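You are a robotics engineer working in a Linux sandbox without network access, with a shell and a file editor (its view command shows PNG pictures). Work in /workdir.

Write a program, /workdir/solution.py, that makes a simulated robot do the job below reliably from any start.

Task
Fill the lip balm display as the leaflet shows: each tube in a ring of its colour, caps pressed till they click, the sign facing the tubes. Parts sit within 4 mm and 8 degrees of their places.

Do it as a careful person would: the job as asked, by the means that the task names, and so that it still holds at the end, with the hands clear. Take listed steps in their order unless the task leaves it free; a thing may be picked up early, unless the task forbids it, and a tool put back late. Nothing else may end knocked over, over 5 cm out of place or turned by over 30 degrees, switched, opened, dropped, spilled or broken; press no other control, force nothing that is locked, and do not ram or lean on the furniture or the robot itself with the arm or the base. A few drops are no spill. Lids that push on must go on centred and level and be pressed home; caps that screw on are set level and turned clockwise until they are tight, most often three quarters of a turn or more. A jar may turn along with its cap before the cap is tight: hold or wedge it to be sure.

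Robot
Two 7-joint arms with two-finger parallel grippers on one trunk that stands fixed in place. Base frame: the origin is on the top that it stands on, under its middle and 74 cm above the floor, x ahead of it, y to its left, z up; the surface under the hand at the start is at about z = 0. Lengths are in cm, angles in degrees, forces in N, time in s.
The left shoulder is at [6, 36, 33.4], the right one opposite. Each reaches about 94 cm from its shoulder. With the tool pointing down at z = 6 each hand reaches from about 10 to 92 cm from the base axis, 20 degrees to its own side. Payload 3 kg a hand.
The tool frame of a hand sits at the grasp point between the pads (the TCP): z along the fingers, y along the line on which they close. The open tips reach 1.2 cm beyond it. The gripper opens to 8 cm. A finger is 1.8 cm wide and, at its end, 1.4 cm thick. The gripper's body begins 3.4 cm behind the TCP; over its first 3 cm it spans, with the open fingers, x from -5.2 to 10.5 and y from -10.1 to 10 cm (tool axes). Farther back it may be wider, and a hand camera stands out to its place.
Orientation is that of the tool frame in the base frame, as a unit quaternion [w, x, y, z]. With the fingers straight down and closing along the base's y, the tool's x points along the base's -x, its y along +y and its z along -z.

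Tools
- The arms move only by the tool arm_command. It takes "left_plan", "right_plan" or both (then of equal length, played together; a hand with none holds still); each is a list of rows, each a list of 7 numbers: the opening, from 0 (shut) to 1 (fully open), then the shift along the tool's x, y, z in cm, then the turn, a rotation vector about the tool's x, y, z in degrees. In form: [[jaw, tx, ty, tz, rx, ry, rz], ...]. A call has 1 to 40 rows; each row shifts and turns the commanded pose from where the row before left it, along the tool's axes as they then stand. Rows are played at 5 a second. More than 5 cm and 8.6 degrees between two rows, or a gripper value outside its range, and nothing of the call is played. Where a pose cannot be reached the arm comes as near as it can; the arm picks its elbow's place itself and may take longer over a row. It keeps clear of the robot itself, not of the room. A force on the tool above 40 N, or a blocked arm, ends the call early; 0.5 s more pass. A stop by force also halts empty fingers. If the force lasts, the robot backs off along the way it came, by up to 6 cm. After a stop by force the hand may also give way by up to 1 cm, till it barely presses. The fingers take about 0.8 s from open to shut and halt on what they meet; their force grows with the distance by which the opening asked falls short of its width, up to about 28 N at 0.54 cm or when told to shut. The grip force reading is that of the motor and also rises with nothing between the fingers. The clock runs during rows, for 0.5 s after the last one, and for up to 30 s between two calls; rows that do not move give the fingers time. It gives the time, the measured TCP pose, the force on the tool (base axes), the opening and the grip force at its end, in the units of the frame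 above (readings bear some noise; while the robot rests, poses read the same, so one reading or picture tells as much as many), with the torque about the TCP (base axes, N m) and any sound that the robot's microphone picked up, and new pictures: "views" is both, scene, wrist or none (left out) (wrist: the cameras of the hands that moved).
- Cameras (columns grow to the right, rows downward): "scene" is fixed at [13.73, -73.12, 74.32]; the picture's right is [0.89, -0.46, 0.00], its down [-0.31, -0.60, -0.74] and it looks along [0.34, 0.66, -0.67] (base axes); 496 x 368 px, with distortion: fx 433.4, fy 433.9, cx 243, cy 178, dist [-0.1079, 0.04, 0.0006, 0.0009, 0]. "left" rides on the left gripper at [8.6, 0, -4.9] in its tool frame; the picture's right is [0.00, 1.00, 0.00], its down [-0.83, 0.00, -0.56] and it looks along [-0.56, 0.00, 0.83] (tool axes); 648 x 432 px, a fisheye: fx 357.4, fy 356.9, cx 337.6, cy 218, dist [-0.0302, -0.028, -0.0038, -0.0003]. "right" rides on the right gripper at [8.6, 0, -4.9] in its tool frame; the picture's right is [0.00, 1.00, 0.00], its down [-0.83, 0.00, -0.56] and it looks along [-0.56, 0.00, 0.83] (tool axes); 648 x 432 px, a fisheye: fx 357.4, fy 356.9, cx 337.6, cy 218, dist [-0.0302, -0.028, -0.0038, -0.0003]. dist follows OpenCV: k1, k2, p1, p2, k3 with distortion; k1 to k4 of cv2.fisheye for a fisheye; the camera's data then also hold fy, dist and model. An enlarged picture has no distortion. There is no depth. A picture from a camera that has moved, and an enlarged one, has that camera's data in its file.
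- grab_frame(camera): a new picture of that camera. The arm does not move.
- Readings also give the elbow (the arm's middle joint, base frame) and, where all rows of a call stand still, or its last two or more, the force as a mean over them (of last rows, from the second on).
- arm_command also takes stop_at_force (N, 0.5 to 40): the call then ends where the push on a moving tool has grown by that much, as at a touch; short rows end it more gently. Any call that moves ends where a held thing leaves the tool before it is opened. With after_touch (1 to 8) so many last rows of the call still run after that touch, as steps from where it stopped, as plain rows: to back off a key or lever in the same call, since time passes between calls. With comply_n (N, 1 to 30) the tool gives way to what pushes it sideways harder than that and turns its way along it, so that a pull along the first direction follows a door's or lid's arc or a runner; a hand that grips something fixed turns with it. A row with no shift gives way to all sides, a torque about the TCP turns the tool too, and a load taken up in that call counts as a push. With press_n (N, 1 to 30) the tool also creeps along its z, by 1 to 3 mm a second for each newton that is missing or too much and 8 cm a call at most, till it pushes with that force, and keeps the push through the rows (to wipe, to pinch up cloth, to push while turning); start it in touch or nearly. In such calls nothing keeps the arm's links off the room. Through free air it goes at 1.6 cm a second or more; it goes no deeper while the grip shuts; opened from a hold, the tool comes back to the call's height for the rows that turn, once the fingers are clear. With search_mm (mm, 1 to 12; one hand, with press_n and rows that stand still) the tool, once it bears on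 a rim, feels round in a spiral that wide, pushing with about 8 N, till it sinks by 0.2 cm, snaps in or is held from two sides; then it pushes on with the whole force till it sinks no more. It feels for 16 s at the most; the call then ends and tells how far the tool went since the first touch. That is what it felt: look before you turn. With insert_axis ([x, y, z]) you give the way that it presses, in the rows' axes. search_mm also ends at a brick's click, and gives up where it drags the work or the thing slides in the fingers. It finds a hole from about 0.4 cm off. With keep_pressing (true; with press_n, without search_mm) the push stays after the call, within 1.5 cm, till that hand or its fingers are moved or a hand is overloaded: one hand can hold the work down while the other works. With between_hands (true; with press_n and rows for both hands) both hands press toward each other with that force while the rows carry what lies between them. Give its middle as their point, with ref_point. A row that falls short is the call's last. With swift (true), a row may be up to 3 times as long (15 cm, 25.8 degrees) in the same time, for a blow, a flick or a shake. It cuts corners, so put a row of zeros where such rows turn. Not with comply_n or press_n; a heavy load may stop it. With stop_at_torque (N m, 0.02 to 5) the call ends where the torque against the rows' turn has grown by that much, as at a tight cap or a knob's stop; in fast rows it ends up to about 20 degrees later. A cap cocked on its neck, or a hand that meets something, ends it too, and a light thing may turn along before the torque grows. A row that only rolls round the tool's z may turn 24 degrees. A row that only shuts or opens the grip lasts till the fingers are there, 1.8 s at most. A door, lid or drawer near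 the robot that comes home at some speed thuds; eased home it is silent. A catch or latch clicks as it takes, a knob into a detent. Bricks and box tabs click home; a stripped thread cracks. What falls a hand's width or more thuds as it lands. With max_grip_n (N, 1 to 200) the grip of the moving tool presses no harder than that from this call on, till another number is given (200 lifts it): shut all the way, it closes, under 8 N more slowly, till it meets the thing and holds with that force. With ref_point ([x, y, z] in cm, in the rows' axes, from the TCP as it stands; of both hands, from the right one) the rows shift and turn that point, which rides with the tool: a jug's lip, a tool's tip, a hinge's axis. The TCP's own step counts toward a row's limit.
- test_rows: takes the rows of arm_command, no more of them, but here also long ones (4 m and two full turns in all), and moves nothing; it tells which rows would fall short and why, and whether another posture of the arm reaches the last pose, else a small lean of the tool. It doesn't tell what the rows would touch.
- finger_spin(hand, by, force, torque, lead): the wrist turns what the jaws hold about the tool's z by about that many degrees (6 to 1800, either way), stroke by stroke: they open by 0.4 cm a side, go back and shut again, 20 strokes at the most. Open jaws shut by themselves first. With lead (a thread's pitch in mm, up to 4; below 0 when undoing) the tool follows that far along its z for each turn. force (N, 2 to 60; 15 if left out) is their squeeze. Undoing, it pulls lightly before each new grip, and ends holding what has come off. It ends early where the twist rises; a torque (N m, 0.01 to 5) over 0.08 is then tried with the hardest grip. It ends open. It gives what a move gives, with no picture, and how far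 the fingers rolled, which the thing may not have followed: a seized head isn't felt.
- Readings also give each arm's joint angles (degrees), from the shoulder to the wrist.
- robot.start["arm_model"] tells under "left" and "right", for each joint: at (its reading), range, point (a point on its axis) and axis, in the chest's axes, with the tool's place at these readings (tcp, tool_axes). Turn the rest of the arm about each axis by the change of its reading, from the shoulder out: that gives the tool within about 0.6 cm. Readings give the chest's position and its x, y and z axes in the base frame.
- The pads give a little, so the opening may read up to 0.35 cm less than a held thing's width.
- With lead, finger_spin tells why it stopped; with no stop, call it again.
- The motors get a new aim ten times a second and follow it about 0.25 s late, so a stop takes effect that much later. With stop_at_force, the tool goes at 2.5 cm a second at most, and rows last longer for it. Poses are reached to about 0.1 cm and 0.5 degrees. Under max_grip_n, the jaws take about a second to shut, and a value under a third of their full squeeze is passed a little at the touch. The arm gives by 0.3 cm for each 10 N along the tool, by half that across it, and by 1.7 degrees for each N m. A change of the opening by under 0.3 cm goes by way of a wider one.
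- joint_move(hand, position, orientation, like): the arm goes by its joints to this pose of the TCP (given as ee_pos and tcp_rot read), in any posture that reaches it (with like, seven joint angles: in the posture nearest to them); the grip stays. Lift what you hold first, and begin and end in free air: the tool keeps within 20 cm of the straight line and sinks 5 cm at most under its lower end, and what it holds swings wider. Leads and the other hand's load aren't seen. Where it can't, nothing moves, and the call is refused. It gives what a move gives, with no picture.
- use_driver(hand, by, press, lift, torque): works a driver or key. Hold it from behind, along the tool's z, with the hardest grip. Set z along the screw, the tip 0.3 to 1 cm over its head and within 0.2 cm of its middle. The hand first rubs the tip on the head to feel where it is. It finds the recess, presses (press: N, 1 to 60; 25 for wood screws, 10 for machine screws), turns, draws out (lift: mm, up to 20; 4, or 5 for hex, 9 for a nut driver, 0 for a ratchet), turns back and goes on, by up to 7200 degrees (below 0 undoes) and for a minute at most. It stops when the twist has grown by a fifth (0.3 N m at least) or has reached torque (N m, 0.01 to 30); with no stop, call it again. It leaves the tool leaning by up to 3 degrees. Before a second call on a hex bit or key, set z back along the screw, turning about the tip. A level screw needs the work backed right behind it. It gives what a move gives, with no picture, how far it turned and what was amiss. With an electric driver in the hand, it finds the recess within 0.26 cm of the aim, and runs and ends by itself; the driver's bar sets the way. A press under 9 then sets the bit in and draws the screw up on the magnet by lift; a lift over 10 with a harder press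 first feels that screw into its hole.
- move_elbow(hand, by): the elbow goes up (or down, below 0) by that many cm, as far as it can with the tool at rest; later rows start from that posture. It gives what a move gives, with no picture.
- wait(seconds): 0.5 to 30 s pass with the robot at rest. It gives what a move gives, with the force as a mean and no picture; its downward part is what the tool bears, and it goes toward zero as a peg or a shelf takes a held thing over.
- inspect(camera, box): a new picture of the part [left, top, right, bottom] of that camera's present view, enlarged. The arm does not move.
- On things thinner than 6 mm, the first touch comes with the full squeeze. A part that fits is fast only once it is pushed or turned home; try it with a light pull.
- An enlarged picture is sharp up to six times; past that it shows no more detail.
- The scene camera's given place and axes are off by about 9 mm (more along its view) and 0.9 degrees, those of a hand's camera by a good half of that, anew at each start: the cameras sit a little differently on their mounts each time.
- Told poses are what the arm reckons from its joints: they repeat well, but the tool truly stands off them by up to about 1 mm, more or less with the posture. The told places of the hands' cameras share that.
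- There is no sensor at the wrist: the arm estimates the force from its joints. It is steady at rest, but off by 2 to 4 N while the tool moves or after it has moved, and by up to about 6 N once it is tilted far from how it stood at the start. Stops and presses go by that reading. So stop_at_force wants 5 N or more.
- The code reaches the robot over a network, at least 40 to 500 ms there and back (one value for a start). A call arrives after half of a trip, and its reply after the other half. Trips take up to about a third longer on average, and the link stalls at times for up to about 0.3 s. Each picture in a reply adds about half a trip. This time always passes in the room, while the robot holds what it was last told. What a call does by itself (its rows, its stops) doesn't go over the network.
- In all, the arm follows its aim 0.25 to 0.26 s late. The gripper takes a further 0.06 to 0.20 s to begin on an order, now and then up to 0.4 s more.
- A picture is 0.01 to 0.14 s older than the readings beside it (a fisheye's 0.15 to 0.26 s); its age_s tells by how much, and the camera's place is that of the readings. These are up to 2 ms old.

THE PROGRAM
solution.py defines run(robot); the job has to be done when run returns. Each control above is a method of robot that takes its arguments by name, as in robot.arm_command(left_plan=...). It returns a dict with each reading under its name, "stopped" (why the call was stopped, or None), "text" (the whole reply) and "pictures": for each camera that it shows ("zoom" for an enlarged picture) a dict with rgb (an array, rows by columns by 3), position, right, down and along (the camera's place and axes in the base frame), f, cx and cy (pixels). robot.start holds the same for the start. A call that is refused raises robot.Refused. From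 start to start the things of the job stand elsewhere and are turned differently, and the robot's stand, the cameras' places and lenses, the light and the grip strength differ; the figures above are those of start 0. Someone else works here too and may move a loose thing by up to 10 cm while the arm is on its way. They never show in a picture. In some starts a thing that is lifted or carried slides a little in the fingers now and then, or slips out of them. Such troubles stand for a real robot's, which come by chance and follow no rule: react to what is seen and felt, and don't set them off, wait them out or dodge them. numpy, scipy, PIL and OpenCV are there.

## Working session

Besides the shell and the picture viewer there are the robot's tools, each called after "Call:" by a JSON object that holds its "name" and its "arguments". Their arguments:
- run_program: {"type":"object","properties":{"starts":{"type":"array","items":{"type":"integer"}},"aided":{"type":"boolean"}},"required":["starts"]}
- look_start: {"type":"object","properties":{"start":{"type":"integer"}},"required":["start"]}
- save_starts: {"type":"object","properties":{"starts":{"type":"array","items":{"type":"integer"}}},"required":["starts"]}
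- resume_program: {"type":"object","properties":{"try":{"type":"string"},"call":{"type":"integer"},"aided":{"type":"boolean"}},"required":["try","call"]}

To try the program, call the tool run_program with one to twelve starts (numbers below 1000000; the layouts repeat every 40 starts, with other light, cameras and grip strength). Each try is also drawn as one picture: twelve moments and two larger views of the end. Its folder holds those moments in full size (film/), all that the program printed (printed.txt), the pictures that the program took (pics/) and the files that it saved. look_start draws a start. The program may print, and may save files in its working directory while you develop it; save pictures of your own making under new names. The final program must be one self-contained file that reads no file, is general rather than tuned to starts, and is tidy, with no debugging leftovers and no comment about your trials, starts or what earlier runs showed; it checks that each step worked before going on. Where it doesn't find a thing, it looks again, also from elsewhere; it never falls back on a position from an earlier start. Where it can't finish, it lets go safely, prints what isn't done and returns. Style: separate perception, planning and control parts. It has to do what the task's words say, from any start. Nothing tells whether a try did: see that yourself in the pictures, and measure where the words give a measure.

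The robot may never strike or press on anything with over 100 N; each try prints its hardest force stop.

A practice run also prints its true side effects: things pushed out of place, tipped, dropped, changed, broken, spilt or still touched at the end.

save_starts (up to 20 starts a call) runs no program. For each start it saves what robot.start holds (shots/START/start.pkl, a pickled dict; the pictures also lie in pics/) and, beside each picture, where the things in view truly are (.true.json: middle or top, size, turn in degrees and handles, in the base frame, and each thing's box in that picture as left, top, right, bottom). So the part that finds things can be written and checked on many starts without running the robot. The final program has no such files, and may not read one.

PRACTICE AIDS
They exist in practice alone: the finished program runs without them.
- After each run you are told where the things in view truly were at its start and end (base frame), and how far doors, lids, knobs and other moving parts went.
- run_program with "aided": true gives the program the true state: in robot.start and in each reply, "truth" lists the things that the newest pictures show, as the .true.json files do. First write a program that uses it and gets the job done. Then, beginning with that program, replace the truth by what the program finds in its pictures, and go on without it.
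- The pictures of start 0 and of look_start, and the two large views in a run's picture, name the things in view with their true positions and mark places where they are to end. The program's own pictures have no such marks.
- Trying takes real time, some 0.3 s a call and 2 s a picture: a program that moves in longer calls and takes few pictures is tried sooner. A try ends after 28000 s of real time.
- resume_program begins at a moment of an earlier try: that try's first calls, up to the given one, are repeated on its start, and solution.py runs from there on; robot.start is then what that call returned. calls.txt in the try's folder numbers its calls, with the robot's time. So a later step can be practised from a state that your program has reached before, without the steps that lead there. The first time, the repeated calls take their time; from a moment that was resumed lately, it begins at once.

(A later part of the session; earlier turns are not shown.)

Call:
{"name": "run_program", "arguments": {"starts": [210,213,217,204,211,214,215,218,221,222], "aided": true}}

```text
start 210: the program ran to its end; ended at 1060 s after 584 calls; force stops 0; side effects: none; picture: runs/020_start210/film.png
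truly, at the start (base frame, cm): display block middle [29.2, 11.0, 2.3], turned 5.0 degrees; orange lip balm middle [23.6, -5.4, 3.0], turned -102.0 degrees; purple lip balm middle [30.9, -32.3, 3.0], turned 97.0 degrees; purple lip balm middle [44.4, 9.2, 3.0], turned 158.0 degrees; orange lip balm middle [39.6, -5.3, 3.0], turned -146.0 degrees; green lip balm middle [26.2, -22.4, 3.5], turned -62.0 degrees; orange lip balm middle [39.6, -24.5, 3.5], turned 0.0 degrees; green lip balm middle [22.0, -25.5, 3.5], turned 75.0 degrees; lip balm sign middle [38.5, 38.5, 6.5], turned -90.0 degrees; lip balm cap middle [18.3, 24.6, 1.1], turned 83.0 degrees; lip balm cap middle [38.0, 21.6, 1.1], turned 5.0 degrees; lip balm cap middle [18.0, 36.2, 1.1], turned 80.0 degrees; lip balm cap middle [37.3, 25.1, 1.1], turned -92.0 degrees; lip balm cap middle [46.3, 28.3, 1.1], turned -50.0 degrees; lip balm cap middle [22.4, 54.8, 1.1], turned -41.0 degrees; lip balm cap middle [30.3, 45.0, 1.6], turned 146.0 degrees
truly, at the end (base frame, cm): display block middle [29.2, 11.1, 2.3], turned 5.0 degrees; orange lip balm middle [35.9, 12.7, 6.0], turned -76.0 degrees; purple lip balm middle [31.4, 12.3, 6.0], turned 73.0 degrees; purple lip balm middle [26.8, 11.8, 6.0], turned -167.0 degrees; orange lip balm middle [22.2, 11.4, 6.0], turned -120.0 degrees; green lip balm middle [25.0, 6.4, 4.2], turned -27.0 degrees; orange lip balm middle [29.6, 6.9, 4.2], turned 54.0 degrees; green lip balm middle [34.1, 7.3, 4.2], turned 101.0 degrees; lip balm sign middle [28.7, 16.5, 9.0], turned 5.0 degrees; lip balm cap middle [29.6, 6.9, 6.9], turned 178.0 degrees; lip balm cap middle [31.4, 12.3, 8.7], turned -100.0 degrees; lip balm cap middle [34.1, 7.3, 6.9], turned 16.0 degrees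; lip balm cap middle [26.8, 11.8, 8.7], turned -66.0 degrees; lip balm cap middle [22.2, 11.4, 8.7], turned -85.0 degrees; lip balm cap middle [35.9, 12.7, 8.7], turned -126.0 degrees; lip balm cap middle [25.0, 6.4, 6.9], turned -39.0 degrees
@438 the fingers met something beside the white cap
@444 no white cap is in sight and in reach
@584 undone []
@584 t 1059.9 pics 142 calls 584

start 213: the program ran to its end; ended at 934 s after 504 calls; force stops 0; side effects: none; picture: runs/020_start213/film.png
truly, at the start (base frame, cm): display block middle [28.8, -4.4, 2.3], turned -1.0 degrees; orange lip balm middle [22.8, -25.5, 3.5], turned 116.0 degrees; purple lip balm middle [29.6, -32.0, 3.5], turned -164.0 degrees; purple lip balm middle [43.3, -6.1, 3.0], turned -51.0 degrees; orange lip balm middle [17.2, -18.3, 3.0], turned 92.0 degrees; green lip balm middle [42.9, -12.0, 3.0], turned 85.0 degrees; orange lip balm middle [23.2, -21.6, 3.5], turned -158.0 degrees; green lip balm middle [13.5, -15.5, 3.0], turned 152.0 degrees; lip balm sign middle [38.5, 35.3, 6.5], turned -86.0 degrees; lip balm cap middle [20.1, 7.6, 1.1], turned 28.0 degrees; lip balm cap middle [34.3, 21.4, 1.1], turned -52.0 degrees; lip balm cap middle [34.2, 42.6, 1.6], turned -172.0 degrees; lip balm cap middle [30.1, 16.6, 1.1], turned 152.0 degrees; lip balm cap middle [16.0, 31.3, 1.1], turned -19.0 degrees; lip balm cap middle [34.9, 34.9, 1.6], turned -127.0 degrees; lip balm cap middle [45.4, 17.0, 1.1], turned 127.0 degrees
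truly, at the end (base frame, cm): display block middle [28.8, -4.4, 2.3], turned -1.0 degrees; orange lip balm middle [28.7, -8.6, 4.2], turned 146.0 degrees; purple lip balm middle [31.1, -3.4, 6.0], turned 175.0 degrees; purple lip balm middle [26.5, -3.4, 6.0], turned 139.0 degrees; orange lip balm middle [35.6, -3.5, 6.0], turned 141.0 degrees; green lip balm middle [24.1, -8.5, 4.2], turned 24.0 degrees; orange lip balm middle [21.8, -3.3, 6.0], turned -150.0 degrees; green lip balm middle [33.3, -8.7, 4.2], turned 101.0 degrees; lip balm sign middle [29.0, 1.2, 9.0], turned -1.0 degrees; lip balm cap middle [21.8, -3.3, 8.7], turned 57.0 degrees; lip balm cap middle [31.1, -3.4, 8.7], turned -33.0 degrees; lip balm cap middle [24.1, -8.5, 6.9], turned 177.0 degrees; lip balm cap middle [26.5, -3.4, 8.7], turned 171.0 degrees; lip balm cap middle [33.3, -8.7, 6.9], turned 140.0 degrees; lip balm cap middle [28.7, -8.6, 6.9], turned 2.0 degrees; lip balm cap middle [35.6, -3.5, 8.7], turned 75.0 degrees
@343 the left arm fell short
@504 undone []
@504 t 934.1 pics 120 calls 504

start 217: the program ran to its end; ended at 1172 s after 576 calls; force stops 0; side effects: none; picture: runs/020_start217/film.png
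truly, at the start (base frame, cm): display block middle [30.5, -5.6, 2.3], turned -89.0 degrees; orange lip balm middle [29.8, -21.6, 3.0], turned -81.0 degrees; purple lip balm middle [44.4, -18.2, 3.0], turned 36.0 degrees; purple lip balm middle [24.7, -19.4, 3.0], turned -88.0 degrees; orange lip balm middle [33.3, -22.0, 3.0], turned -32.0 degrees; green lip balm middle [21.3, -37.9, 3.5], turned 88.0 degrees; orange lip balm middle [44.9, -35.4, 3.0], turned 6.0 degrees; green lip balm middle [33.9, -47.2, 3.5], turned 30.0 degrees; lip balm sign middle [38.5, 23.5, 6.5], turned -90.0 degrees; lip balm cap middle [44.2, 11.2, 1.1], turned -132.0 degrees; lip balm cap middle [45.9, 17.1, 1.1], turned 55.0 degrees; lip balm cap middle [10.7, 5.1, 1.1], turned 150.0 degrees; lip balm cap middle [19.5, 5.5, 1.1], turned -4.0 degrees; lip balm cap middle [17.0, 13.3, 1.1], turned -63.0 degrees; display leaflet middle [59.0, -25.5, 13.3], turned -90.0 degrees; pink sock middle [56.5, 15.9, 1.6], its own corners (two of the hem, then the upper outer ends) [[63.4, 14.8, 1.0], [52.7, 13.9, 4.9], [60.8, 15.7, 0.2], [60.9, 10.2, 0.9]], the middle of its top edge [56.1, 20.2, 0.1], 40% lying open
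truly, at the end (base frame, cm): display block middle [30.5, -5.6, 2.3], turned -89.0 degrees; orange lip balm middle [26.3, -5.6, 4.2], turned -130.0 degrees; purple lip balm middle [31.4, -3.3, 6.0], turned -34.0 degrees; purple lip balm middle [31.5, -7.8, 6.0], turned -127.0 degrees; orange lip balm middle [31.7, -12.5, 6.0], turned 19.0 degrees; green lip balm middle [26.4, -10.3, 4.2], turned 89.0 degrees; orange lip balm middle [31.4, 1.4, 6.0], turned 91.0 degrees; green lip balm middle [26.3, -1.0, 4.2], turned -139.0 degrees; lip balm sign middle [36.3, -5.5, 9.0], turned -89.0 degrees; lip balm cap middle [31.4, -3.3, 8.7], turned 149.0 degrees; lip balm cap middle [31.4, 1.4, 8.7], turned 11.0 degrees; lip balm cap middle [26.4, -10.3, 6.9], turned -165.0 degrees; lip balm cap middle [26.3, -5.6, 6.9], turned -19.0 degrees; lip balm cap middle [31.5, -7.8, 8.7], turned -53.0 degrees; lip balm cap middle [26.3, -1.0, 6.9], turned 121.0 degrees; lip balm cap middle [31.7, -12.5, 8.7], turned -82.0 degrees
@175 the white cap is no longer as it was seen
@576 undone []
@576 t 1172.0 pics 133 calls 576

start 204: the program ran to its end; ended at 1050 s after 579 calls; force stops 0; side effects: none; picture: runs/020_start204/film.png
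truly, at the start (base frame, cm): display block middle [41.8, 16.8, 2.3], turned 177.0 degrees; purple lip balm middle [28.1, -4.3, 3.0], turned -14.0 degrees; orange lip balm middle [28.7, 3.1, 3.0], turned 4.0 degrees; green lip balm middle [50.0, 1.0, 3.0], turned 69.0 degrees; orange lip balm middle [38.0, -3.2, 3.0], turned -52.0 degrees; green lip balm middle [38.5, -23.9, 3.5], turned -127.0 degrees; lip balm sign middle [43.5, 38.5, 6.5], turned -90.0 degrees; lip balm cap middle [27.2, 18.4, 1.1], turned 130.0 degrees; lip balm cap middle [24.5, 42.1, 1.1], turned -110.0 degrees; lip balm cap middle [18.6, 32.6, 0.8], turned 145.0 degrees; lip balm cap middle [52.0, 31.6, 1.1], turned -85.0 degrees; lip balm cap middle [44.6, 26.8, 1.1], turned -107.0 degrees; lip balm cap middle [38.7, 37.6, 1.6], turned 104.0 degrees; lip balm cap middle [32.6, 3.2, 1.1], turned 169.0 degrees; display leaflet middle [64.2, -11.2, 13.3], turned -89.0 degrees; brown parts tray middle [36.5, 38.5, 1.7], turned -90.0 degrees
truly, at the end (base frame, cm): display block middle [41.8, 16.8, 2.3], turned 177.0 degrees; orange lip balm middle [42.0, 21.0, 4.2], turned -57.0 degrees; purple lip balm middle [39.4, 16.0, 6.0], turned 9.0 degrees; purple lip balm middle [44.0, 15.7, 6.0], turned 53.0 degrees; orange lip balm middle [34.9, 16.2, 6.0], turned 1.0 degrees; green lip balm middle [46.6, 20.8, 4.2], turned 126.0 degrees; orange lip balm middle [48.7, 15.4, 6.0], turned -27.0 degrees; green lip balm middle [37.4, 21.2, 4.2], turned -110.0 degrees; lip balm sign middle [41.5, 10.8, 9.0], turned 177.0 degrees; lip balm cap middle [39.4, 16.0, 8.7], turned -104.0 degrees; lip balm cap middle [46.6, 20.8, 6.9], turned -43.0 degrees; lip balm cap middle [37.4, 21.2, 6.9], turned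 -151.0 degrees; lip balm cap middle [48.7, 15.4, 8.7], turned -168.0 degrees; lip balm cap middle [42.0, 21.0, 6.9], turned -45.0 degrees; lip balm cap middle [34.9, 16.2, 8.7], turned -129.0 degrees; lip balm cap middle [44.0, 15.7, 8.7], turned -155.0 degrees
@579 undone []
@579 t 1050.0 pics 137 calls 579

start 211: the program ran to its end; ended at 827 s after 476 calls; force stops 0; side effects: none; picture: runs/020_start211/film.png
truly, at the start (base frame, cm): display block middle [23.0, 10.0, 2.3], turned -68.0 degrees; orange lip balm middle [48.8, -2.6, 3.0], turned -6.0 degrees; purple lip balm middle [50.7, 6.9, 3.0], turned -80.0 degrees; orange lip balm middle [50.6, -32.2, 3.0], turned -119.0 degrees; green lip balm middle [51.5, -14.3, 3.0], turned -115.0 degrees; orange lip balm middle [39.3, 7.9, 3.0], turned -74.0 degrees; green lip balm middle [23.6, -27.0, 3.0], turned -79.0 degrees; lip balm sign middle [41.4, 37.9, 6.5], turned -87.0 degrees; lip balm cap middle [49.4, 39.3, 1.1], turned 60.0 degrees; lip balm cap middle [32.2, 50.9, 1.1], turned -104.0 degrees; lip balm cap middle [52.2, 31.1, 1.1], turned -108.0 degrees; lip balm cap middle [42.0, 13.5, 1.1], turned -105.0 degrees; lip balm cap middle [38.1, 24.1, 1.1], turned -101.0 degrees; lip balm cap middle [37.4, 33.9, 1.6], turned -166.0 degrees; lip balm cap middle [45.9, 14.2, 1.1], turned 136.0 degrees; display leaflet middle [64.0, -10.5, 13.3], turned -90.0 degrees
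truly, at the end (base frame, cm): display block middle [23.0, 10.0, 2.3], turned -68.0 degrees; orange lip balm middle [21.4, 16.8, 6.0], turned 85.0 degrees; purple lip balm middle [23.0, 12.5, 6.0], turned 14.0 degrees; purple lip balm middle [24.8, 8.2, 6.0], turned -18.0 degrees; orange lip balm middle [19.0, 8.4, 4.2], turned 32.0 degrees; green lip balm middle [17.4, 12.7, 4.2], turned 67.0 degrees; orange lip balm middle [26.4, 3.9, 6.0], turned -61.0 degrees; green lip balm middle [20.8, 4.2, 4.2], turned -117.0 degrees; lip balm sign middle [28.3, 12.1, 9.0], turned -69.0 degrees; lip balm cap middle [19.0, 8.4, 6.9], turned 2.0 degrees; lip balm cap middle [17.4, 12.7, 6.9], turned 57.0 degrees; lip balm cap middle [26.4, 3.9, 8.7], turned 135.0 degrees; lip balm cap middle [23.0, 12.5, 8.7], turned -92.0 degrees; lip balm cap middle [24.8, 8.2, 8.7], turned -99.0 degrees; lip balm cap middle [20.8, 4.2, 6.9], turned 25.0 degrees; lip balm cap middle [21.4, 16.8, 8.7], turned -153.0 degrees
@303 something has been put beside the orange tube
@476 undone []
@476 t 826.5 pics 116 calls 476

start 214: the program ran to its end; ended at 1063 s after 503 calls; force stops 0; side effects: none; picture: runs/020_start214/film.png
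truly, at the start (base frame, cm): display block middle [20.3, 4.1, 2.3], turned 72.0 degrees; orange lip balm middle [43.7, -41.3, 3.0], turned -138.0 degrees; purple lip balm middle [16.5, -11.4, 3.0], turned -127.0 degrees; purple lip balm middle [37.6, -2.9, 3.0], turned -62.0 degrees; orange lip balm middle [28.1, -12.3, 3.0], turned -9.0 degrees; green lip balm middle [38.1, -46.6, 3.0], turned 30.0 degrees; orange lip balm middle [20.6, -25.3, 3.0], turned -45.0 degrees; green lip balm middle [37.3, -20.2, 3.5], turned -51.0 degrees; lip balm sign middle [43.5, 28.5, 6.5], turned -90.0 degrees; lip balm cap middle [54.9, 9.4, 1.1], turned 146.0 degrees; lip balm cap middle [54.0, 24.1, 1.1], turned -136.0 degrees; lip balm cap middle [35.3, 5.0, 1.1], turned -35.0 degrees; lip balm cap middle [20.7, 25.4, 1.1], turned 9.0 degrees; lip balm cap middle [22.4, 20.2, 1.1], turned 72.0 degrees; lip balm cap middle [52.1, 16.4, 1.1], turned 54.0 degrees; lip balm cap middle [40.8, 16.3, 1.1], turned 165.0 degrees
truly, at the end (base frame, cm): display block middle [20.3, 4.1, 2.3], turned 72.0 degrees; orange lip balm middle [24.3, 2.8, 4.2], turned 164.0 degrees; purple lip balm middle [20.1, 6.6, 6.0], turned -77.0 degrees; purple lip balm middle [18.7, 2.2, 6.0], turned -91.0 degrees; orange lip balm middle [17.2, -2.2, 6.0], turned -48.0 degrees; green lip balm middle [25.8, 7.1, 4.2], turned 152.0 degrees; orange lip balm middle [21.5, 10.9, 6.0], turned -93.0 degrees; green lip balm middle [22.9, -1.5, 4.2], turned 41.0 degrees; lip balm sign middle [14.8, 5.9, 9.0], turned 72.0 degrees; lip balm cap middle [20.1, 6.6, 8.7], turned 168.0 degrees; lip balm cap middle [21.5, 10.9, 8.7], turned -164.0 degrees; lip balm cap middle [18.7, 2.2, 8.7], turned -77.0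 degrees; lip balm cap middle [25.8, 7.1, 6.9], turned 91.0 degrees; lip balm cap middle [24.3, 2.8, 6.9], turned 144.0 degrees; lip balm cap middle [17.2, -2.2, 8.7], turned -23.0 degrees; lip balm cap middle [22.9, -1.5, 6.9], turned -153.0 degrees
@195 the white cap is no longer as it was seen
@298 no orange tube is in sight and in reach
@503 undone []
@503 t 1062.9 pics 131 calls 503

start 215: the program ran to its end; ended at 838 s after 491 calls; force stops 1, the hardest at 47 N; side effects: none; picture: runs/020_start215/film.png
truly, at the start (base frame, cm): display block middle [25.7, -3.2, 2.3], turned -174.0 degrees; orange lip balm middle [33.0, -38.5, 3.5], turned 100.0 degrees; purple lip balm middle [39.6, 3.2, 3.0], turned 133.0 degrees; purple lip balm middle [42.2, -20.1, 3.0], turned 97.0 degrees; orange lip balm middle [40.6, -16.4, 3.0], turned -139.0 degrees; green lip balm middle [35.8, -29.8, 3.5], turned 99.0 degrees; orange lip balm middle [20.5, -26.1, 3.0], turned 165.0 degrees; green lip balm middle [50.0, -14.6, 3.0], turned 102.0 degrees; lip balm sign middle [43.5, 23.5, 6.5], turned -90.0 degrees; lip balm cap middle [52.0, 29.7, 1.1], turned -80.0 degrees; lip balm cap middle [36.2, 9.7, 1.1], turned 23.0 degrees; lip balm cap middle [22.0, 21.8, 1.1], turned 114.0 degrees; lip balm cap middle [39.0, 23.9, 1.6], turned 64.0 degrees; lip balm cap middle [21.4, 17.5, 1.1], turned 147.0 degrees; lip balm cap middle [43.8, 9.6, 1.1], turned 81.0 degrees; lip balm cap middle [26.2, 35.8, 1.1], turned -114.0 degrees
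truly, at the end (base frame, cm): display block middle [25.7, -3.2, 2.3], turned -174.0 degrees; orange lip balm middle [25.3, 0.9, 4.2], turned -164.0 degrees; purple lip balm middle [28.2, -4.0, 6.0], turned 141.0 degrees; purple lip balm middle [23.5, -4.4, 6.0], turned 62.0 degrees; orange lip balm middle [32.7, -3.5, 6.0], turned -144.0 degrees; green lip balm middle [20.7, 0.5, 4.2], turned -176.0 degrees; orange lip balm middle [19.0, -4.9, 6.0], turned 91.0 degrees; green lip balm middle [29.8, 1.4, 4.2], turned 168.0 degrees; lip balm sign middle [26.2, -8.8, 9.0], turned -174.0 degrees; lip balm cap middle [28.2, -4.0, 8.7], turned -74.0 degrees; lip balm cap middle [23.5, -4.4, 8.7], turned -21.0 degrees; lip balm cap middle [29.8, 1.4, 6.9], turned 73.0 degrees; lip balm cap middle [25.3, 0.9, 6.9], turned -100.0 degrees; lip balm cap middle [19.0, -4.9, 8.7], turned 163.0 degrees; lip balm cap middle [32.7, -3.5, 8.7], turned 46.0 degrees; lip balm cap middle [20.7, 0.5, 6.9], turned 102.0 degrees
@367 the fingers met something beside the white cap
@379 the fingers met something beside the white cap
@491 undone []
@491 t 837.5 pics 116 calls 491

start 218: the program ran to its end; ended at 766 s after 461 calls; force stops 0; side effects: none; picture: runs/020_start218/film.png
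truly, at the start (base frame, cm): display block middle [35.5, -0.5, 2.3], turned -90.0 degrees; orange lip balm middle [31.7, -24.4, 3.5], turned 113.0 degrees; purple lip balm middle [26.0, -25.4, 3.5], turned -71.0 degrees; purple lip balm middle [50.0, -8.5, 3.0], turned 135.0 degrees; orange lip balm middle [45.5, -5.0, 3.0], turned 170.0 degrees; green lip balm middle [41.2, -15.6, 3.0], turned 178.0 degrees; orange lip balm middle [34.6, -40.9, 3.5], turned -124.0 degrees; green lip balm middle [38.8, -39.0, 3.5], turned 164.0 degrees; lip balm sign middle [43.5, 28.5, 6.5], turned -90.0 degrees; lip balm cap middle [49.8, 5.6, 1.1], turned -50.0 degrees; lip balm cap middle [22.1, 1.9, 1.1], turned -125.0 degrees; lip balm cap middle [39.3, 27.0, 1.6], turned 152.0 degrees; lip balm cap middle [24.4, -10.0, 1.1], turned -70.0 degrees; lip balm cap middle [23.8, 44.2, 1.1], turned 63.0 degrees; lip balm cap middle [22.1, 16.9, 1.1], turned -174.0 degrees; lip balm cap middle [12.8, -11.6, 1.1], turned -24.0 degrees
truly, at the end (base frame, cm): display block middle [35.5, -0.5, 2.3], turned -90.0 degrees; orange lip balm middle [36.5, -7.4, 6.0], turned 123.0 degrees; purple lip balm middle [36.5, -2.8, 6.0], turned -51.0 degrees; purple lip balm middle [36.5, 1.8, 6.0], turned -145.0 degrees; orange lip balm middle [36.5, 6.4, 6.0], turned -100.0 degrees; green lip balm middle [31.3, 4.1, 4.2], turned -82.0 degrees; orange lip balm middle [31.4, -0.5, 4.2], turned 46.0 degrees; green lip balm middle [31.3, -5.0, 4.2], turned -56.0 degrees; lip balm sign middle [40.9, -0.4, 9.0], turned -90.0 degrees; lip balm cap middle [36.5, 6.4, 8.7], turned 30.0 degrees; lip balm cap middle [36.5, -2.8, 8.7], turned -145.0 degrees; lip balm cap middle [31.3, -5.0, 6.9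], turned -28.0 degrees; lip balm cap middle [36.5, 1.8, 8.7], turned -21.0 degrees; lip balm cap middle [31.4, -0.5, 6.9], turned -127.0 degrees; lip balm cap middle [36.5, -7.4, 8.7], turned 127.0 degrees; lip balm cap middle [31.3, 4.1, 6.9], turned 56.0 degrees
@461 undone []
@461 t 766.2 pics 112 calls 461

start 221: the program ran to its end; ended at 837 s after 483 calls; force stops 0; side effects: none; picture: runs/020_start221/film.png
truly, at the start (base frame, cm): display block middle [32.6, -1.4, 2.3], turned 88.0 degrees; orange lip balm middle [20.9, -9.8, 3.0], turned -38.0 degrees; purple lip balm middle [26.9, -17.6, 3.0], turned -61.0 degrees; purple lip balm middle [20.7, -1.6, 3.0], turned -59.0 degrees; orange lip balm middle [51.1, -33.6, 3.0], turned 32.0 degrees; green lip balm middle [50.6, -28.3, 3.0], turned 14.0 degrees; orange lip balm middle [40.9, -14.8, 3.0], turned 139.0 degrees; green lip balm middle [23.2, -34.7, 3.0], turned 7.0 degrees; lip balm sign middle [43.5, 23.5, 6.5], turned -90.0 degrees; lip balm cap middle [45.3, 11.2, 1.1], turned -54.0 degrees; lip balm cap middle [24.9, 36.6, 1.1], turned -174.0 degrees; lip balm cap middle [49.7, 27.2, 1.1], turned 89.0 degrees; lip balm cap middle [51.3, -1.7, 1.1], turned -154.0 degrees; lip balm cap middle [40.4, 17.4, 1.6], turned -4.0 degrees; lip balm cap middle [22.3, 13.7, 1.1], turned -112.0 degrees; display leaflet middle [64.8, -21.4, 13.3], turned -90.0 degrees
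truly, at the end (base frame, cm): display block middle [32.6, -1.4, 2.3], turned 88.0 degrees; orange lip balm middle [31.9, 5.5, 6.0], turned 4.0 degrees; purple lip balm middle [31.8, 1.0, 6.0], turned -74.0 degrees; purple lip balm middle [31.5, -3.6, 6.0], turned -31.0 degrees; orange lip balm middle [36.8, -1.5, 4.2], turned 9.0 degrees; green lip balm middle [36.7, -6.2, 4.2], turned 41.0 degrees; orange lip balm middle [31.3, -8.2, 6.0], turned 137.0 degrees; green lip balm middle [37.1, 3.0, 4.2], turned -26.0 degrees; lip balm sign middle [26.9, -1.1, 9.0], turned 88.0 degrees; lip balm cap middle [31.5, -3.6, 8.7], turned -76.0 degrees; lip balm cap middle [36.8, -1.5, 6.9], turned -126.0 degrees; lip balm cap middle [31.9, 5.5, 8.7], turned 17.0 degrees; lip balm cap middle [31.3, -8.2, 8.7], turned 143.0 degrees; lip balm cap middle [37.1, 3.0, 6.9], turned -157.0 degrees; lip balm cap middle [31.8, 1.0, 8.7], turned -175.0 degrees; lip balm cap middle [36.7, -6.2, 6.9], turned -148.0 degrees
@271 something has been put beside the green tube
@483 undone []
@483 t 837.1 pics 117 calls 483

start 222: the program ran to its end; ended at 988 s after 571 calls; force stops 2, the hardest at 62 N; side effects: none; picture: runs/020_start222/film.png
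truly, at the start (base frame, cm): display block middle [38.1, -10.3, 2.3], turned 2.0 degrees; orange lip balm middle [47.8, -52.5, 3.0], turned -58.0 degrees; purple lip balm middle [20.5, -26.3, 3.0], turned 89.0 degrees; purple lip balm middle [19.9, -18.6, 3.0], turned -140.0 degrees; orange lip balm middle [39.9, -44.2, 3.5], turned 93.0 degrees; green lip balm middle [24.7, -17.5, 3.0], turned -61.0 degrees; orange lip balm middle [34.6, -26.4, 3.0], turned -92.0 degrees; green lip balm middle [48.9, -34.2, 3.0], turned 1.0 degrees; lip balm sign middle [44.0, 19.3, 6.5], turned -85.0 degrees; lip balm cap middle [38.3, 25.4, 1.6], turned -177.0 degrees; lip balm cap middle [22.4, 24.4, 1.1], turned -44.0 degrees; lip balm cap middle [28.7, 22.3, 1.6], turned -98.0 degrees; lip balm cap middle [24.3, 33.3, 1.1], turned -117.0 degrees; lip balm cap middle [55.4, 1.2, 1.1], turned -98.0 degrees; lip balm cap middle [37.7, 20.4, 1.6], turned 163.0 degrees; lip balm cap middle [40.1, 1.6, 1.1], turned -85.0 degrees
truly, at the end (base frame, cm): display block middle [38.1, -10.3, 2.3], turned 2.0 degrees; orange lip balm middle [31.2, -9.5, 6.0], turned 14.0 degrees; purple lip balm middle [40.4, -9.2, 6.0], turned 71.0 degrees; purple lip balm middle [35.8, -9.4, 6.0], turned -158.0 degrees; orange lip balm middle [45.0, -9.2, 6.0], turned 104.0 degrees; green lip balm middle [33.6, -14.7, 4.2], turned -1.0 degrees; orange lip balm middle [38.2, -14.5, 4.2], turned -71.0 degrees; green lip balm middle [42.8, -14.4, 4.2], turned -68.0 degrees; lip balm sign middle [38.0, -4.8, 9.0], turned 2.0 degrees; lip balm cap middle [45.0, -9.2, 8.7], turned 120.0 degrees; lip balm cap middle [33.6, -14.7, 6.9], turned -54.0 degrees; lip balm cap middle [38.2, -14.5, 6.9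], turned 149.0 degrees; lip balm cap middle [42.8, -14.4, 6.9], turned -155.0 degrees; lip balm cap middle [35.8, -9.4, 8.7], turned -146.0 degrees; lip balm cap middle [40.4, -9.2, 8.7], turned -149.0 degrees; lip balm cap middle [31.2, -9.5, 8.7], turned -94.0 degrees
@225 the right arm was stopped in row 2 (right hand): the force on the tool passed its limit at 42 N (the readings are from after the stop); the commanded pose is now the measured one
@275 the fingers met something beside the white cap
@283 the left arm was stopped in row 3 (left hand): the force on the tool passed its limit at 62 N (the readings are from after the stop); the commanded pose is now the measured one
@571 undone []
@571 t 988.4 pics 147 calls 571
```

```bash
cd /workdir/dev; echo 215; ./lg 020_start215 359 381 190 all | cut -c1-190 | grep -v "closed_end"; echo 222; ./lg 020_start222 218 227 200 all | cut -c1-200;  ./lg 020_start222 266 285 190 all | cut -c1-190| grep -v "closed_end"
```

```text
215
pick @359 right white cap [39.   23.75  1.55] pose [39.   23.75  2.2 ] 180 0.0 gap 3.2 cost 4.5
  #360 t583 arm r 3  [29.84, 1.39, 13.68] F [1.0, -1.0, -0.3] g 3.26 q [43, 4, 14, 149, -1, 28, -48] stops so far: 1, the hardest at 47 N
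  #361 t586 arm r 12  [34.03, 23.78, 13.64] F [1.3, 2.1, 1.4] g 3.26 q [44, 36, 24, 101, -19, 47, -104] stops so far: 1, the hardest at 47 N
  #362 t588 arm r 5  [33.92, 23.73, 9.24] F [-0.2, 1.5, 1.3] g 3.26 q [45, 40, 22, 101, -21, 43, -102] stops so far: 1, the hardest at 47 N
  #363 p092 
    measure_part white cap [39.11 23.85  1.57] d [0.11 0.1  0.02] sup 0.74 err [ 0.11 -0.05 -0.03] yaw 64.0 tilt 0
    measure_part white cap [39.12 23.85  1.57] d [-0.23  0.1   0.02] sup 0.75 err [ 0.12 -0.05 -0.03] yaw 64.0 tilt 0
    find_parts w(38.9,23.8)0.92 wL(32.5,15.5)0.26 wL(34.9,15.5)0.23
  #364 t590 arm r 6  [39.17, 23.84, 9.07] F [0.6, 0.2, 1.4] g 3.26 q [44, 44, 20, 94, -19, 46, -108] stops so far: 1, the hardest at 47 N
  #365 t592 arm r 5  [39.09, 23.92, 4.63] F [2.0, 0.5, 2.3] g 3.26 q [44, 48, 19, 93, -21, 42, -107] stops so far: 1, the hardest at 47 N
  #366 t593 arm r 3  [39.11, 23.82, 4.41] F [1.7, 1.5, 4.0] g 3.26 q [45, 48, 19, 93, -21, 42, -107] stops so far: 1, the hardest at 47 N
  #367 t594 arm r 7 {'stop_at_force': 8.0} [39.21, 23.89, 4.33] F [2.3, 2.4, 2.5] g 3.26 q [45, 48, 18, 93, -22, 41, -106] stops so far: 1, the hardest at 47 N stopped in row 3 (right hand):
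PRINT the fingers met something beside the white cap
  #368 t596 arm r 6  [39.18, 23.85, 8.26] F [1.4, 1.7, 0.2] g 3.26 q [44, 44, 20, 94, -20, 45, -107] stops so far: 1, the hardest at 47 N
attempt @368 cap 5
  #369 t598 arm r 4  [39.15, 23.85, 15.79] F [2.0, 2.1, 0.2] g 3.26 q [42, 37, 23, 94, -18, 52, -109] stops so far: 1, the hardest at 47 N
  #370 t601 arm r 11  [41.39, -0.7, 30.95] F [1.4, 2.0, 1.0] g 3.26 q [22, -7, 23, 130, 3, 57, -122] stops so far: 1, the hardest at 47 N
  #371 t607 arm r 29  [31.36, -66.6, 32.08] F [2.1, 1.3, -0.7] g 3.26 q [-40, -26, -10, 146, -5, 59, 4] stops so far: 1, the hardest at 47 N
pick @372 left white cap [39.   23.75  1.55] pose [39.   23.75  2.2 ] 180 0.0 gap 3.2 cost 5.1
  #373 t615 arm l 31  [36.53, 23.71, 15.64] F [0.7, 1.1, 0.6] g 3.28 q [42, -19, -24, 168, -16, 30, -148] stops so far: 1, the hardest at 47 N
  #374 t616 arm l 3  [36.51, 23.79, 14.2] F [-0.2, 1.0, 1.9] g 3.28 q [43, -15, -25, 169, -15, 26, -148] stops so far: 1, the hardest at 47 N
  #375 p093 
    measure_part white cap [39.08 23.94  1.56] d [0.08 0.19 0.01] sup 0.69 err [ 0.08  0.04 -0.04] yaw 64.0 tilt 0
    measure_part white cap [39.08 23.94  1.56] d [-0.27  0.19  0.01] sup 0.72 err [ 0.08  0.04 -0.04] yaw 64.0 tilt 0
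    measure_part white cap [39.08 23.95  1.56] d [-0.1  -0.11  0.01] sup 0.74 err [ 0.08  0.05 -0.04] yaw 64.0 tilt 0
    measure_part white cap [39.07 23.94  1.56] d [ 0.25 -0.11  0.01] sup 0.74 err [ 0.07  0.04 -0.04] yaw 64.0 tilt 0
    measure_part white cap [39.07 23.94  1.55] d [0.42 0.19 0.  ] sup 0.71 err [ 0.07  0.04 -0.05] yaw 64.0 tilt 0
    measure_part white cap [39.07 23.93  1.56] d [0.25 0.49 0.01] sup 0.68 err [ 0.07  0.03 -0.04] yaw 64.0 tilt 0
    measure_part white cap [39.08 23.94  1.56] d [-0.1   0.49  0.01] sup 0.69 err [ 0.08  0.04 -0.04] yaw 64.0 tilt 0
    find_parts w(38.8,24.0)0.75
  #376 t618 arm l 5  [39.13, 23.86, 6.1] F [-0.2, -0.2, 1.6] g 3.28 q [47, 9, -21, 163, 23, 9, -176] stops so far: 1, the hardest at 47 N
  #377 t620 arm l 4  [38.98, 24.01, 4.59] F [0.0, -0.5, 1.7] g 3.28 q [43, 12, -16, 162, 28, 7, -180] stops so far: 1, the hardest at 47 N
  #378 t621 arm l 3  [39.09, 23.92, 4.3] F [0.2, 0.3, 1.7] g 3.28 q [42, 13, -14, 161, 29, 7, -181] stops so far: 1, the hardest at 47 N
  #379 t622 arm l 7 {'stop_at_force': 8.0} [39.18, 23.91, 4.25] F [-0.3, 0.9, 0.9] g 3.28 q [41, 14, -13, 161, 29, 6, -181] stops so far: 1, the hardest at 47 N stopped in row 2 (left hand):
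PRINT the fingers met something beside the white cap
  #380 t624 arm l 6  [39.11, 23.93, 8.24] F [0.2, 0.4, -0.1] g 3.28 q [52, 3, -30, 164, 7, 13, -165] stops so far: 1, the hardest at 47 N
attempt @380 cap 5
  #381 t629 arm l 10  [43.64, 22.25, 31.03] F [0.5, -0.1, 0.1] g 3.28 q [48, -27, -27, 147, -14, 59, -149] stops so far: 1, the hardest at 47 N
222
  #218 t389 arm l 9  [41.41, 0.68, 31.05] F [-1.9, 0.3, -0.3] g 2.3 q [14, -8, 30, 130, 5, 57, -79]
  #219 t394 arm l 24  [31.86, 66.72, 32.21] F [-2.6, 1.0, 0.1] g 2.3 q [-41, -25, -8, 146, -5, 59, 4]
pick @220 right white cap [37.64 20.32  1.55] pose [37.64 20.32  2.2 ] 10 0.0 gap 3.2 cost 1.7
  #221 t402 arm r 32  [40.1, 20.79, 19.05] F [-0.7, -1.3, 0.6] g 3.23 q [24, 36, 40, 99, -27, 55, 65]
  #222 t404 arm r 8  [40.11, 20.78, 11.23] F [-1.0, -0.1, 2.9] g 3.23 q [28, 42, 35, 100, -31, 48, 68]
  #223 p057 
    measure_part white cap [37.6  20.35  1.57] d [-0.03  0.02  0.02] sup 0.60 err [-0.1  -0.05 -0.03] yaw 163.0 tilt 0
    measure_part white cap [37.61 20.35  1.56] d [-0.38  0.02  0.01] sup 0.62 err [-0.09 -0.05 -0.04] yaw 163.0 tilt 0
    measure_part white cap [37.61 20.36  1.56] d [-0.2  -0.27  0.01] sup 0.65 err [-0.09 -0.04 -0.04] yaw 163.0 tilt 0
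    measure_part white cap [37.6  20.35  1.57] d [ 0.14 -0.27  0.02] sup 0.60 err [-0.1  -0.05 -0.03] yaw 163.0 tilt 0
    measure_part white cap [37.6  20.34  1.57] d [0.31 0.02 0.02] sup 0.62 err [-0.1  -0.06 -0.03] yaw 163.0 tilt 0
    measure_part white cap [37.6  20.34  1.57] d [0.14 0.32 0.02] sup 0.62 err [-0.1  -0.06 -0.03] yaw 163.0 tilt 0
    measure_part white cap [37.6  20.34  1.56] d [-0.21  0.32  0.01] sup 0.62 err [-0.1  -0.06 -0.04] yaw 163.0 tilt 0
    find_parts w(37.5,20.2)0.96 w(38.0,25.2)0.96
  #224 t406 arm r 6  [38.18, 20.61, 7.7] F [5.3, -4.4, 32.1] g 3.23 q [30, 44, 33, 103, -37, 42, 74]
  #225 t408 arm r 4  [38.15, 20.64, 7.65] F [-1.3, -0.1, 1.7] g 3.23 q [31, 43, 32, 103, -37, 42, 74] stops so far: 1, the hardest at 42 N stopped in row 2 (right hand): the force on the tool passed i
PRINT the right arm was stopped in row 2 (right hand): the force on the tool passed its limit at 42 N (the readings are from after the stop); the commanded pose is now the measured one
  #226 t409 arm r 6  [38.18, 20.62, 11.66] F [-0.7, -0.5, 0.0] g 3.23 q [29, 39, 35, 104, -34, 45, 72] stops so far: 1, the hardest at 42 N
look_everywhere @226
  #227 t411 arm r 3  [38.21, 20.59, 14.69] F [-1.5, 0.6, -0.2] g 7.98 q [28, 36, 37, 104, -31, 48, 71] stops so far: 1, the hardest at 42 N
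  #266 t500 arm l 35  [31.65, 66.54, 31.86] F [-2.6, 0.0, 2.1] g 7.97 q [-47, -25, -3, 146, -1, 59, 1] stops so far: 1, the hardest at 42 N
  #267 t501 arm r 2  [31.76, -66.72, 31.87] F [-0.2, -1.8, 2.2] g 3.23 q [-42, -25, -8, 146, -4, 59, 3] stops so far: 1, the hardest at 42 N
pick @268 right white cap [38.14 25.18  1.55] pose [38.14 25.18  2.2 ] 80 0.0 gap 3.2 cost 0.6
  #269 t510 arm r 37  [39.05, 30.11, 21.22] F [0.0, 0.4, 0.0] g 3.23 q [40, 46, 34, 74, -27, 67, -4] stops so far: 1, the hardest at 42 N
  #270 t513 arm r 11  [38.95, 30.08, 9.21] F [-1.2, 0.1, 1.3] g 3.23 q [41, 56, 32, 76, -31, 57, -2] stops so far: 1, the hardest at 42 N
  #271 p073 
    measure_part white cap [38.21 25.32  1.57] d [0.07 0.15 0.02] sup 0.66 err [-0.09 -0.08 -0.03] yaw -177.0 tilt 0
    measure_part white cap [38.21 25.32  1.57] d [-0.28  0.15  0.02] sup 0.63 err [-0.09 -0.08 -0.03] yaw -177.0 tilt 0
    measure_part white cap [38.21 25.32  1.57] d [-0.1  -0.15  0.02] sup 0.63 err [-0.09 -0.08 -0.03] yaw -177.0 tilt 0
    measure_part white cap [38.21 25.32  1.57] d [ 0.25 -0.16  0.02] sup 0.63 err [-0.09 -0.08 -0.03] yaw -177.0 tilt 0
    measure_part white cap [38.21 25.32  1.57] d [0.42 0.15 0.02] sup 0.58 err [-0.09 -0.08 -0.03] yaw -177.0 tilt 0
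    measure_part white cap [38.21 25.32  1.57] d [0.25 0.45 0.02] sup 0.65 err [-0.09 -0.08 -0.03] yaw -177.0 tilt 0
    measure_part white cap [38.21 25.32  1.57] d [-0.1   0.45  0.02] sup 0.57 err [-0.09 -0.08 -0.03] yaw -177.0 tilt 0
    find_parts w(38.2,25.5)0.96 oL(46.5,19.5)0.59 w(28.5,22.2)0.56 w(34.7,22.4)0.28
  #272 t516 arm r 5  [38.23, 25.34, 4.59] F [-1.1, 1.3, 1.6] g 3.23 q [37, 53, 30, 90, -34, 47, 1] stops so far: 1, the hardest at 42 N
  #273 p074 [260, 223, 416, 379]
    measure_part white cap [38.35 25.09  1.57] d [ 0.14 -0.23 -0.01] sup 0.31 err [-0.05  0.49 -0.03] yaw -179.0 tilt 0
    measure_part white cap [38.35 25.1   1.57] d [-0.21 -0.23 -0.01] sup 0.34 err [-0.05  0.5  -0.03] yaw -179.0 tilt 0
    measure_part white cap [38.35 25.13  1.56] d [-0.04 -0.5  -0.01] sup 0.32 err [-0.05  0.53 -0.04] yaw -179.0 tilt 0
    measure_part white cap [38.35 25.13  1.56] d [ 0.31 -0.5  -0.01] sup 0.31 err [-0.05  0.53 -0.04] yaw -179.0 tilt 0
    measure_part white cap [37.8  25.09  1.56] d [-0.06 -0.23 -0.01] sup 0.11 err [-0.6   0.49 -0.04] yaw -179.0 tilt 0
    measure_part white cap [38.31 24.56  1.54] d [ 0.28 -0.46 -0.04] sup 0.95 err [-0.09 -0.04 -0.06] yaw -179.0 tilt 0
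  #274 t517 arm r 3  [38.27, 24.53, 4.25] F [-1.5, 1.3, 3.0] g 3.23 q [36, 52, 30, 91, -34, 46, 1] stops so far: 1, the hardest at 42 N
  #275 t519 arm r 7 {'stop_at_force': 8.0} [38.38, 24.61, 4.22] F [-1.9, -0.8, 2.9] g 3.23 q [37, 52, 30, 91, -34, 45, 1] stops so far: 1, the hardest at 42 N stopped in row 4 (right hand): 
PRINT the fingers met something beside the white cap
  #276 t520 arm r 6  [38.3, 24.49, 8.2] F [-0.3, 1.0, -0.1] g 3.23 q [35, 48, 32, 93, -32, 48, 0] stops so far: 1, the hardest at 42 N
attempt @276 cap 2
  #277 t525 arm r 13  [41.38, -0.59, 30.99] F [-0.4, 0.5, 0.0] g 3.23 q [5, -8, 39, 129, 6, 58, -23] stops so far: 1, the hardest at 42 N
  #278 t530 arm r 23  [31.66, -66.63, 31.97] F [0.8, 0.2, -0.4] g 3.23 q [-46, -25, -4, 146, -2, 58, 1] stops so far: 1, the hardest at 42 N
  #279 t532 arm l 2  [31.66, 66.54, 31.85] F [-1.5, 0.9, -0.7] g 3.31 q [-47, -25, -3, 146, -1, 59, 1] stops so far: 1, the hardest at 42 N
pick @280 left white cap [38.14 25.18  1.55] pose [38.14 25.18  2.2 ] 260 0.0 gap 3.2 cost 1.0
  #281 t537 arm l 21  [37.25, 20.27, 9.26] F [-2.4, 0.5, -0.7] g 3.31 q [8, 0, 19, 165, 0, 15, -74] stops so far: 1, the hardest at 42 N
  #282 p075 
    measure_part white cap [38.24 25.12  1.55] d [ 0.11 -0.06  0.  ] sup 0.38 err [-0.36  1.42 -0.05] yaw 179.0 tilt 0
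    measure_part white cap [38.61 25.15  1.55] d [ 0.12 -0.02  0.  ] sup 0.37 err [ 0.01  1.45 -0.05] yaw 179.0 tilt 0
    measure_part white cap [38.35 25.71  1.55] d [ 0.04  0.23 -0.  ] sup 0.40 err [-0.25  2.01 -0.05] yaw 179.0 tilt 0
    measure_part white cap [38.2  25.72  1.55] d [0.23 0.24 0.  ] sup 0.37 err [-0.4   2.02 -0.05] yaw 179.0 tilt 0
    measure_part white cap [37.77 25.15  1.55] d [-0.02 -0.02  0.  ] sup 0.31 err [-0.83  1.45 -0.05] yaw 179.0 tilt 0
    measure_part white cap [37.9  25.    1.55] d [-0.06  0.13 -0.  ] sup 0.32 err [-0.7   1.3  -0.05] yaw 179.0 tilt 0
    measure_part white cap [38.24 25.1   1.55] d [-0.07  0.23 -0.  ] sup 0.40 err [-0.36  1.4  -0.05] yaw 179.0 tilt 0
    find_parts w(38.5,23.4)0.66 w(37.6,18.5)0.58 wL(27.9,20.9)0.30
  #283 t539 arm l 5  [38.62, 22.59, 8.62] F [-0.3, 0.5, -1.3] g 3.31 q [5, 2, 15, 167, -10, 6, -71] stops so far: 2, the hardest at 62 N stopped in row 3 (left hand): the force on the tool p
PRINT the left arm was stopped in row 3 (left hand): the force on the tool passed its limit at 62 N (the readings are from after the stop); the commanded pose is now the measured one
  #284 t540 arm l 6  [38.73, 22.47, 12.54] F [-1.9, -1.0, 0.1] g 3.31 q [8, -7, 17, 167, 5, 16, -82] stops so far: 2, the hardest at 62 N
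look_everywhere @284
  #285 t542 arm l 3  [38.75, 22.45, 12.56] F [-0.4, -0.3, 1.5] g 7.95 q [8, -7, 16, 164, 5, 22, -82] stops so far: 2, the hardest at 62 N
```

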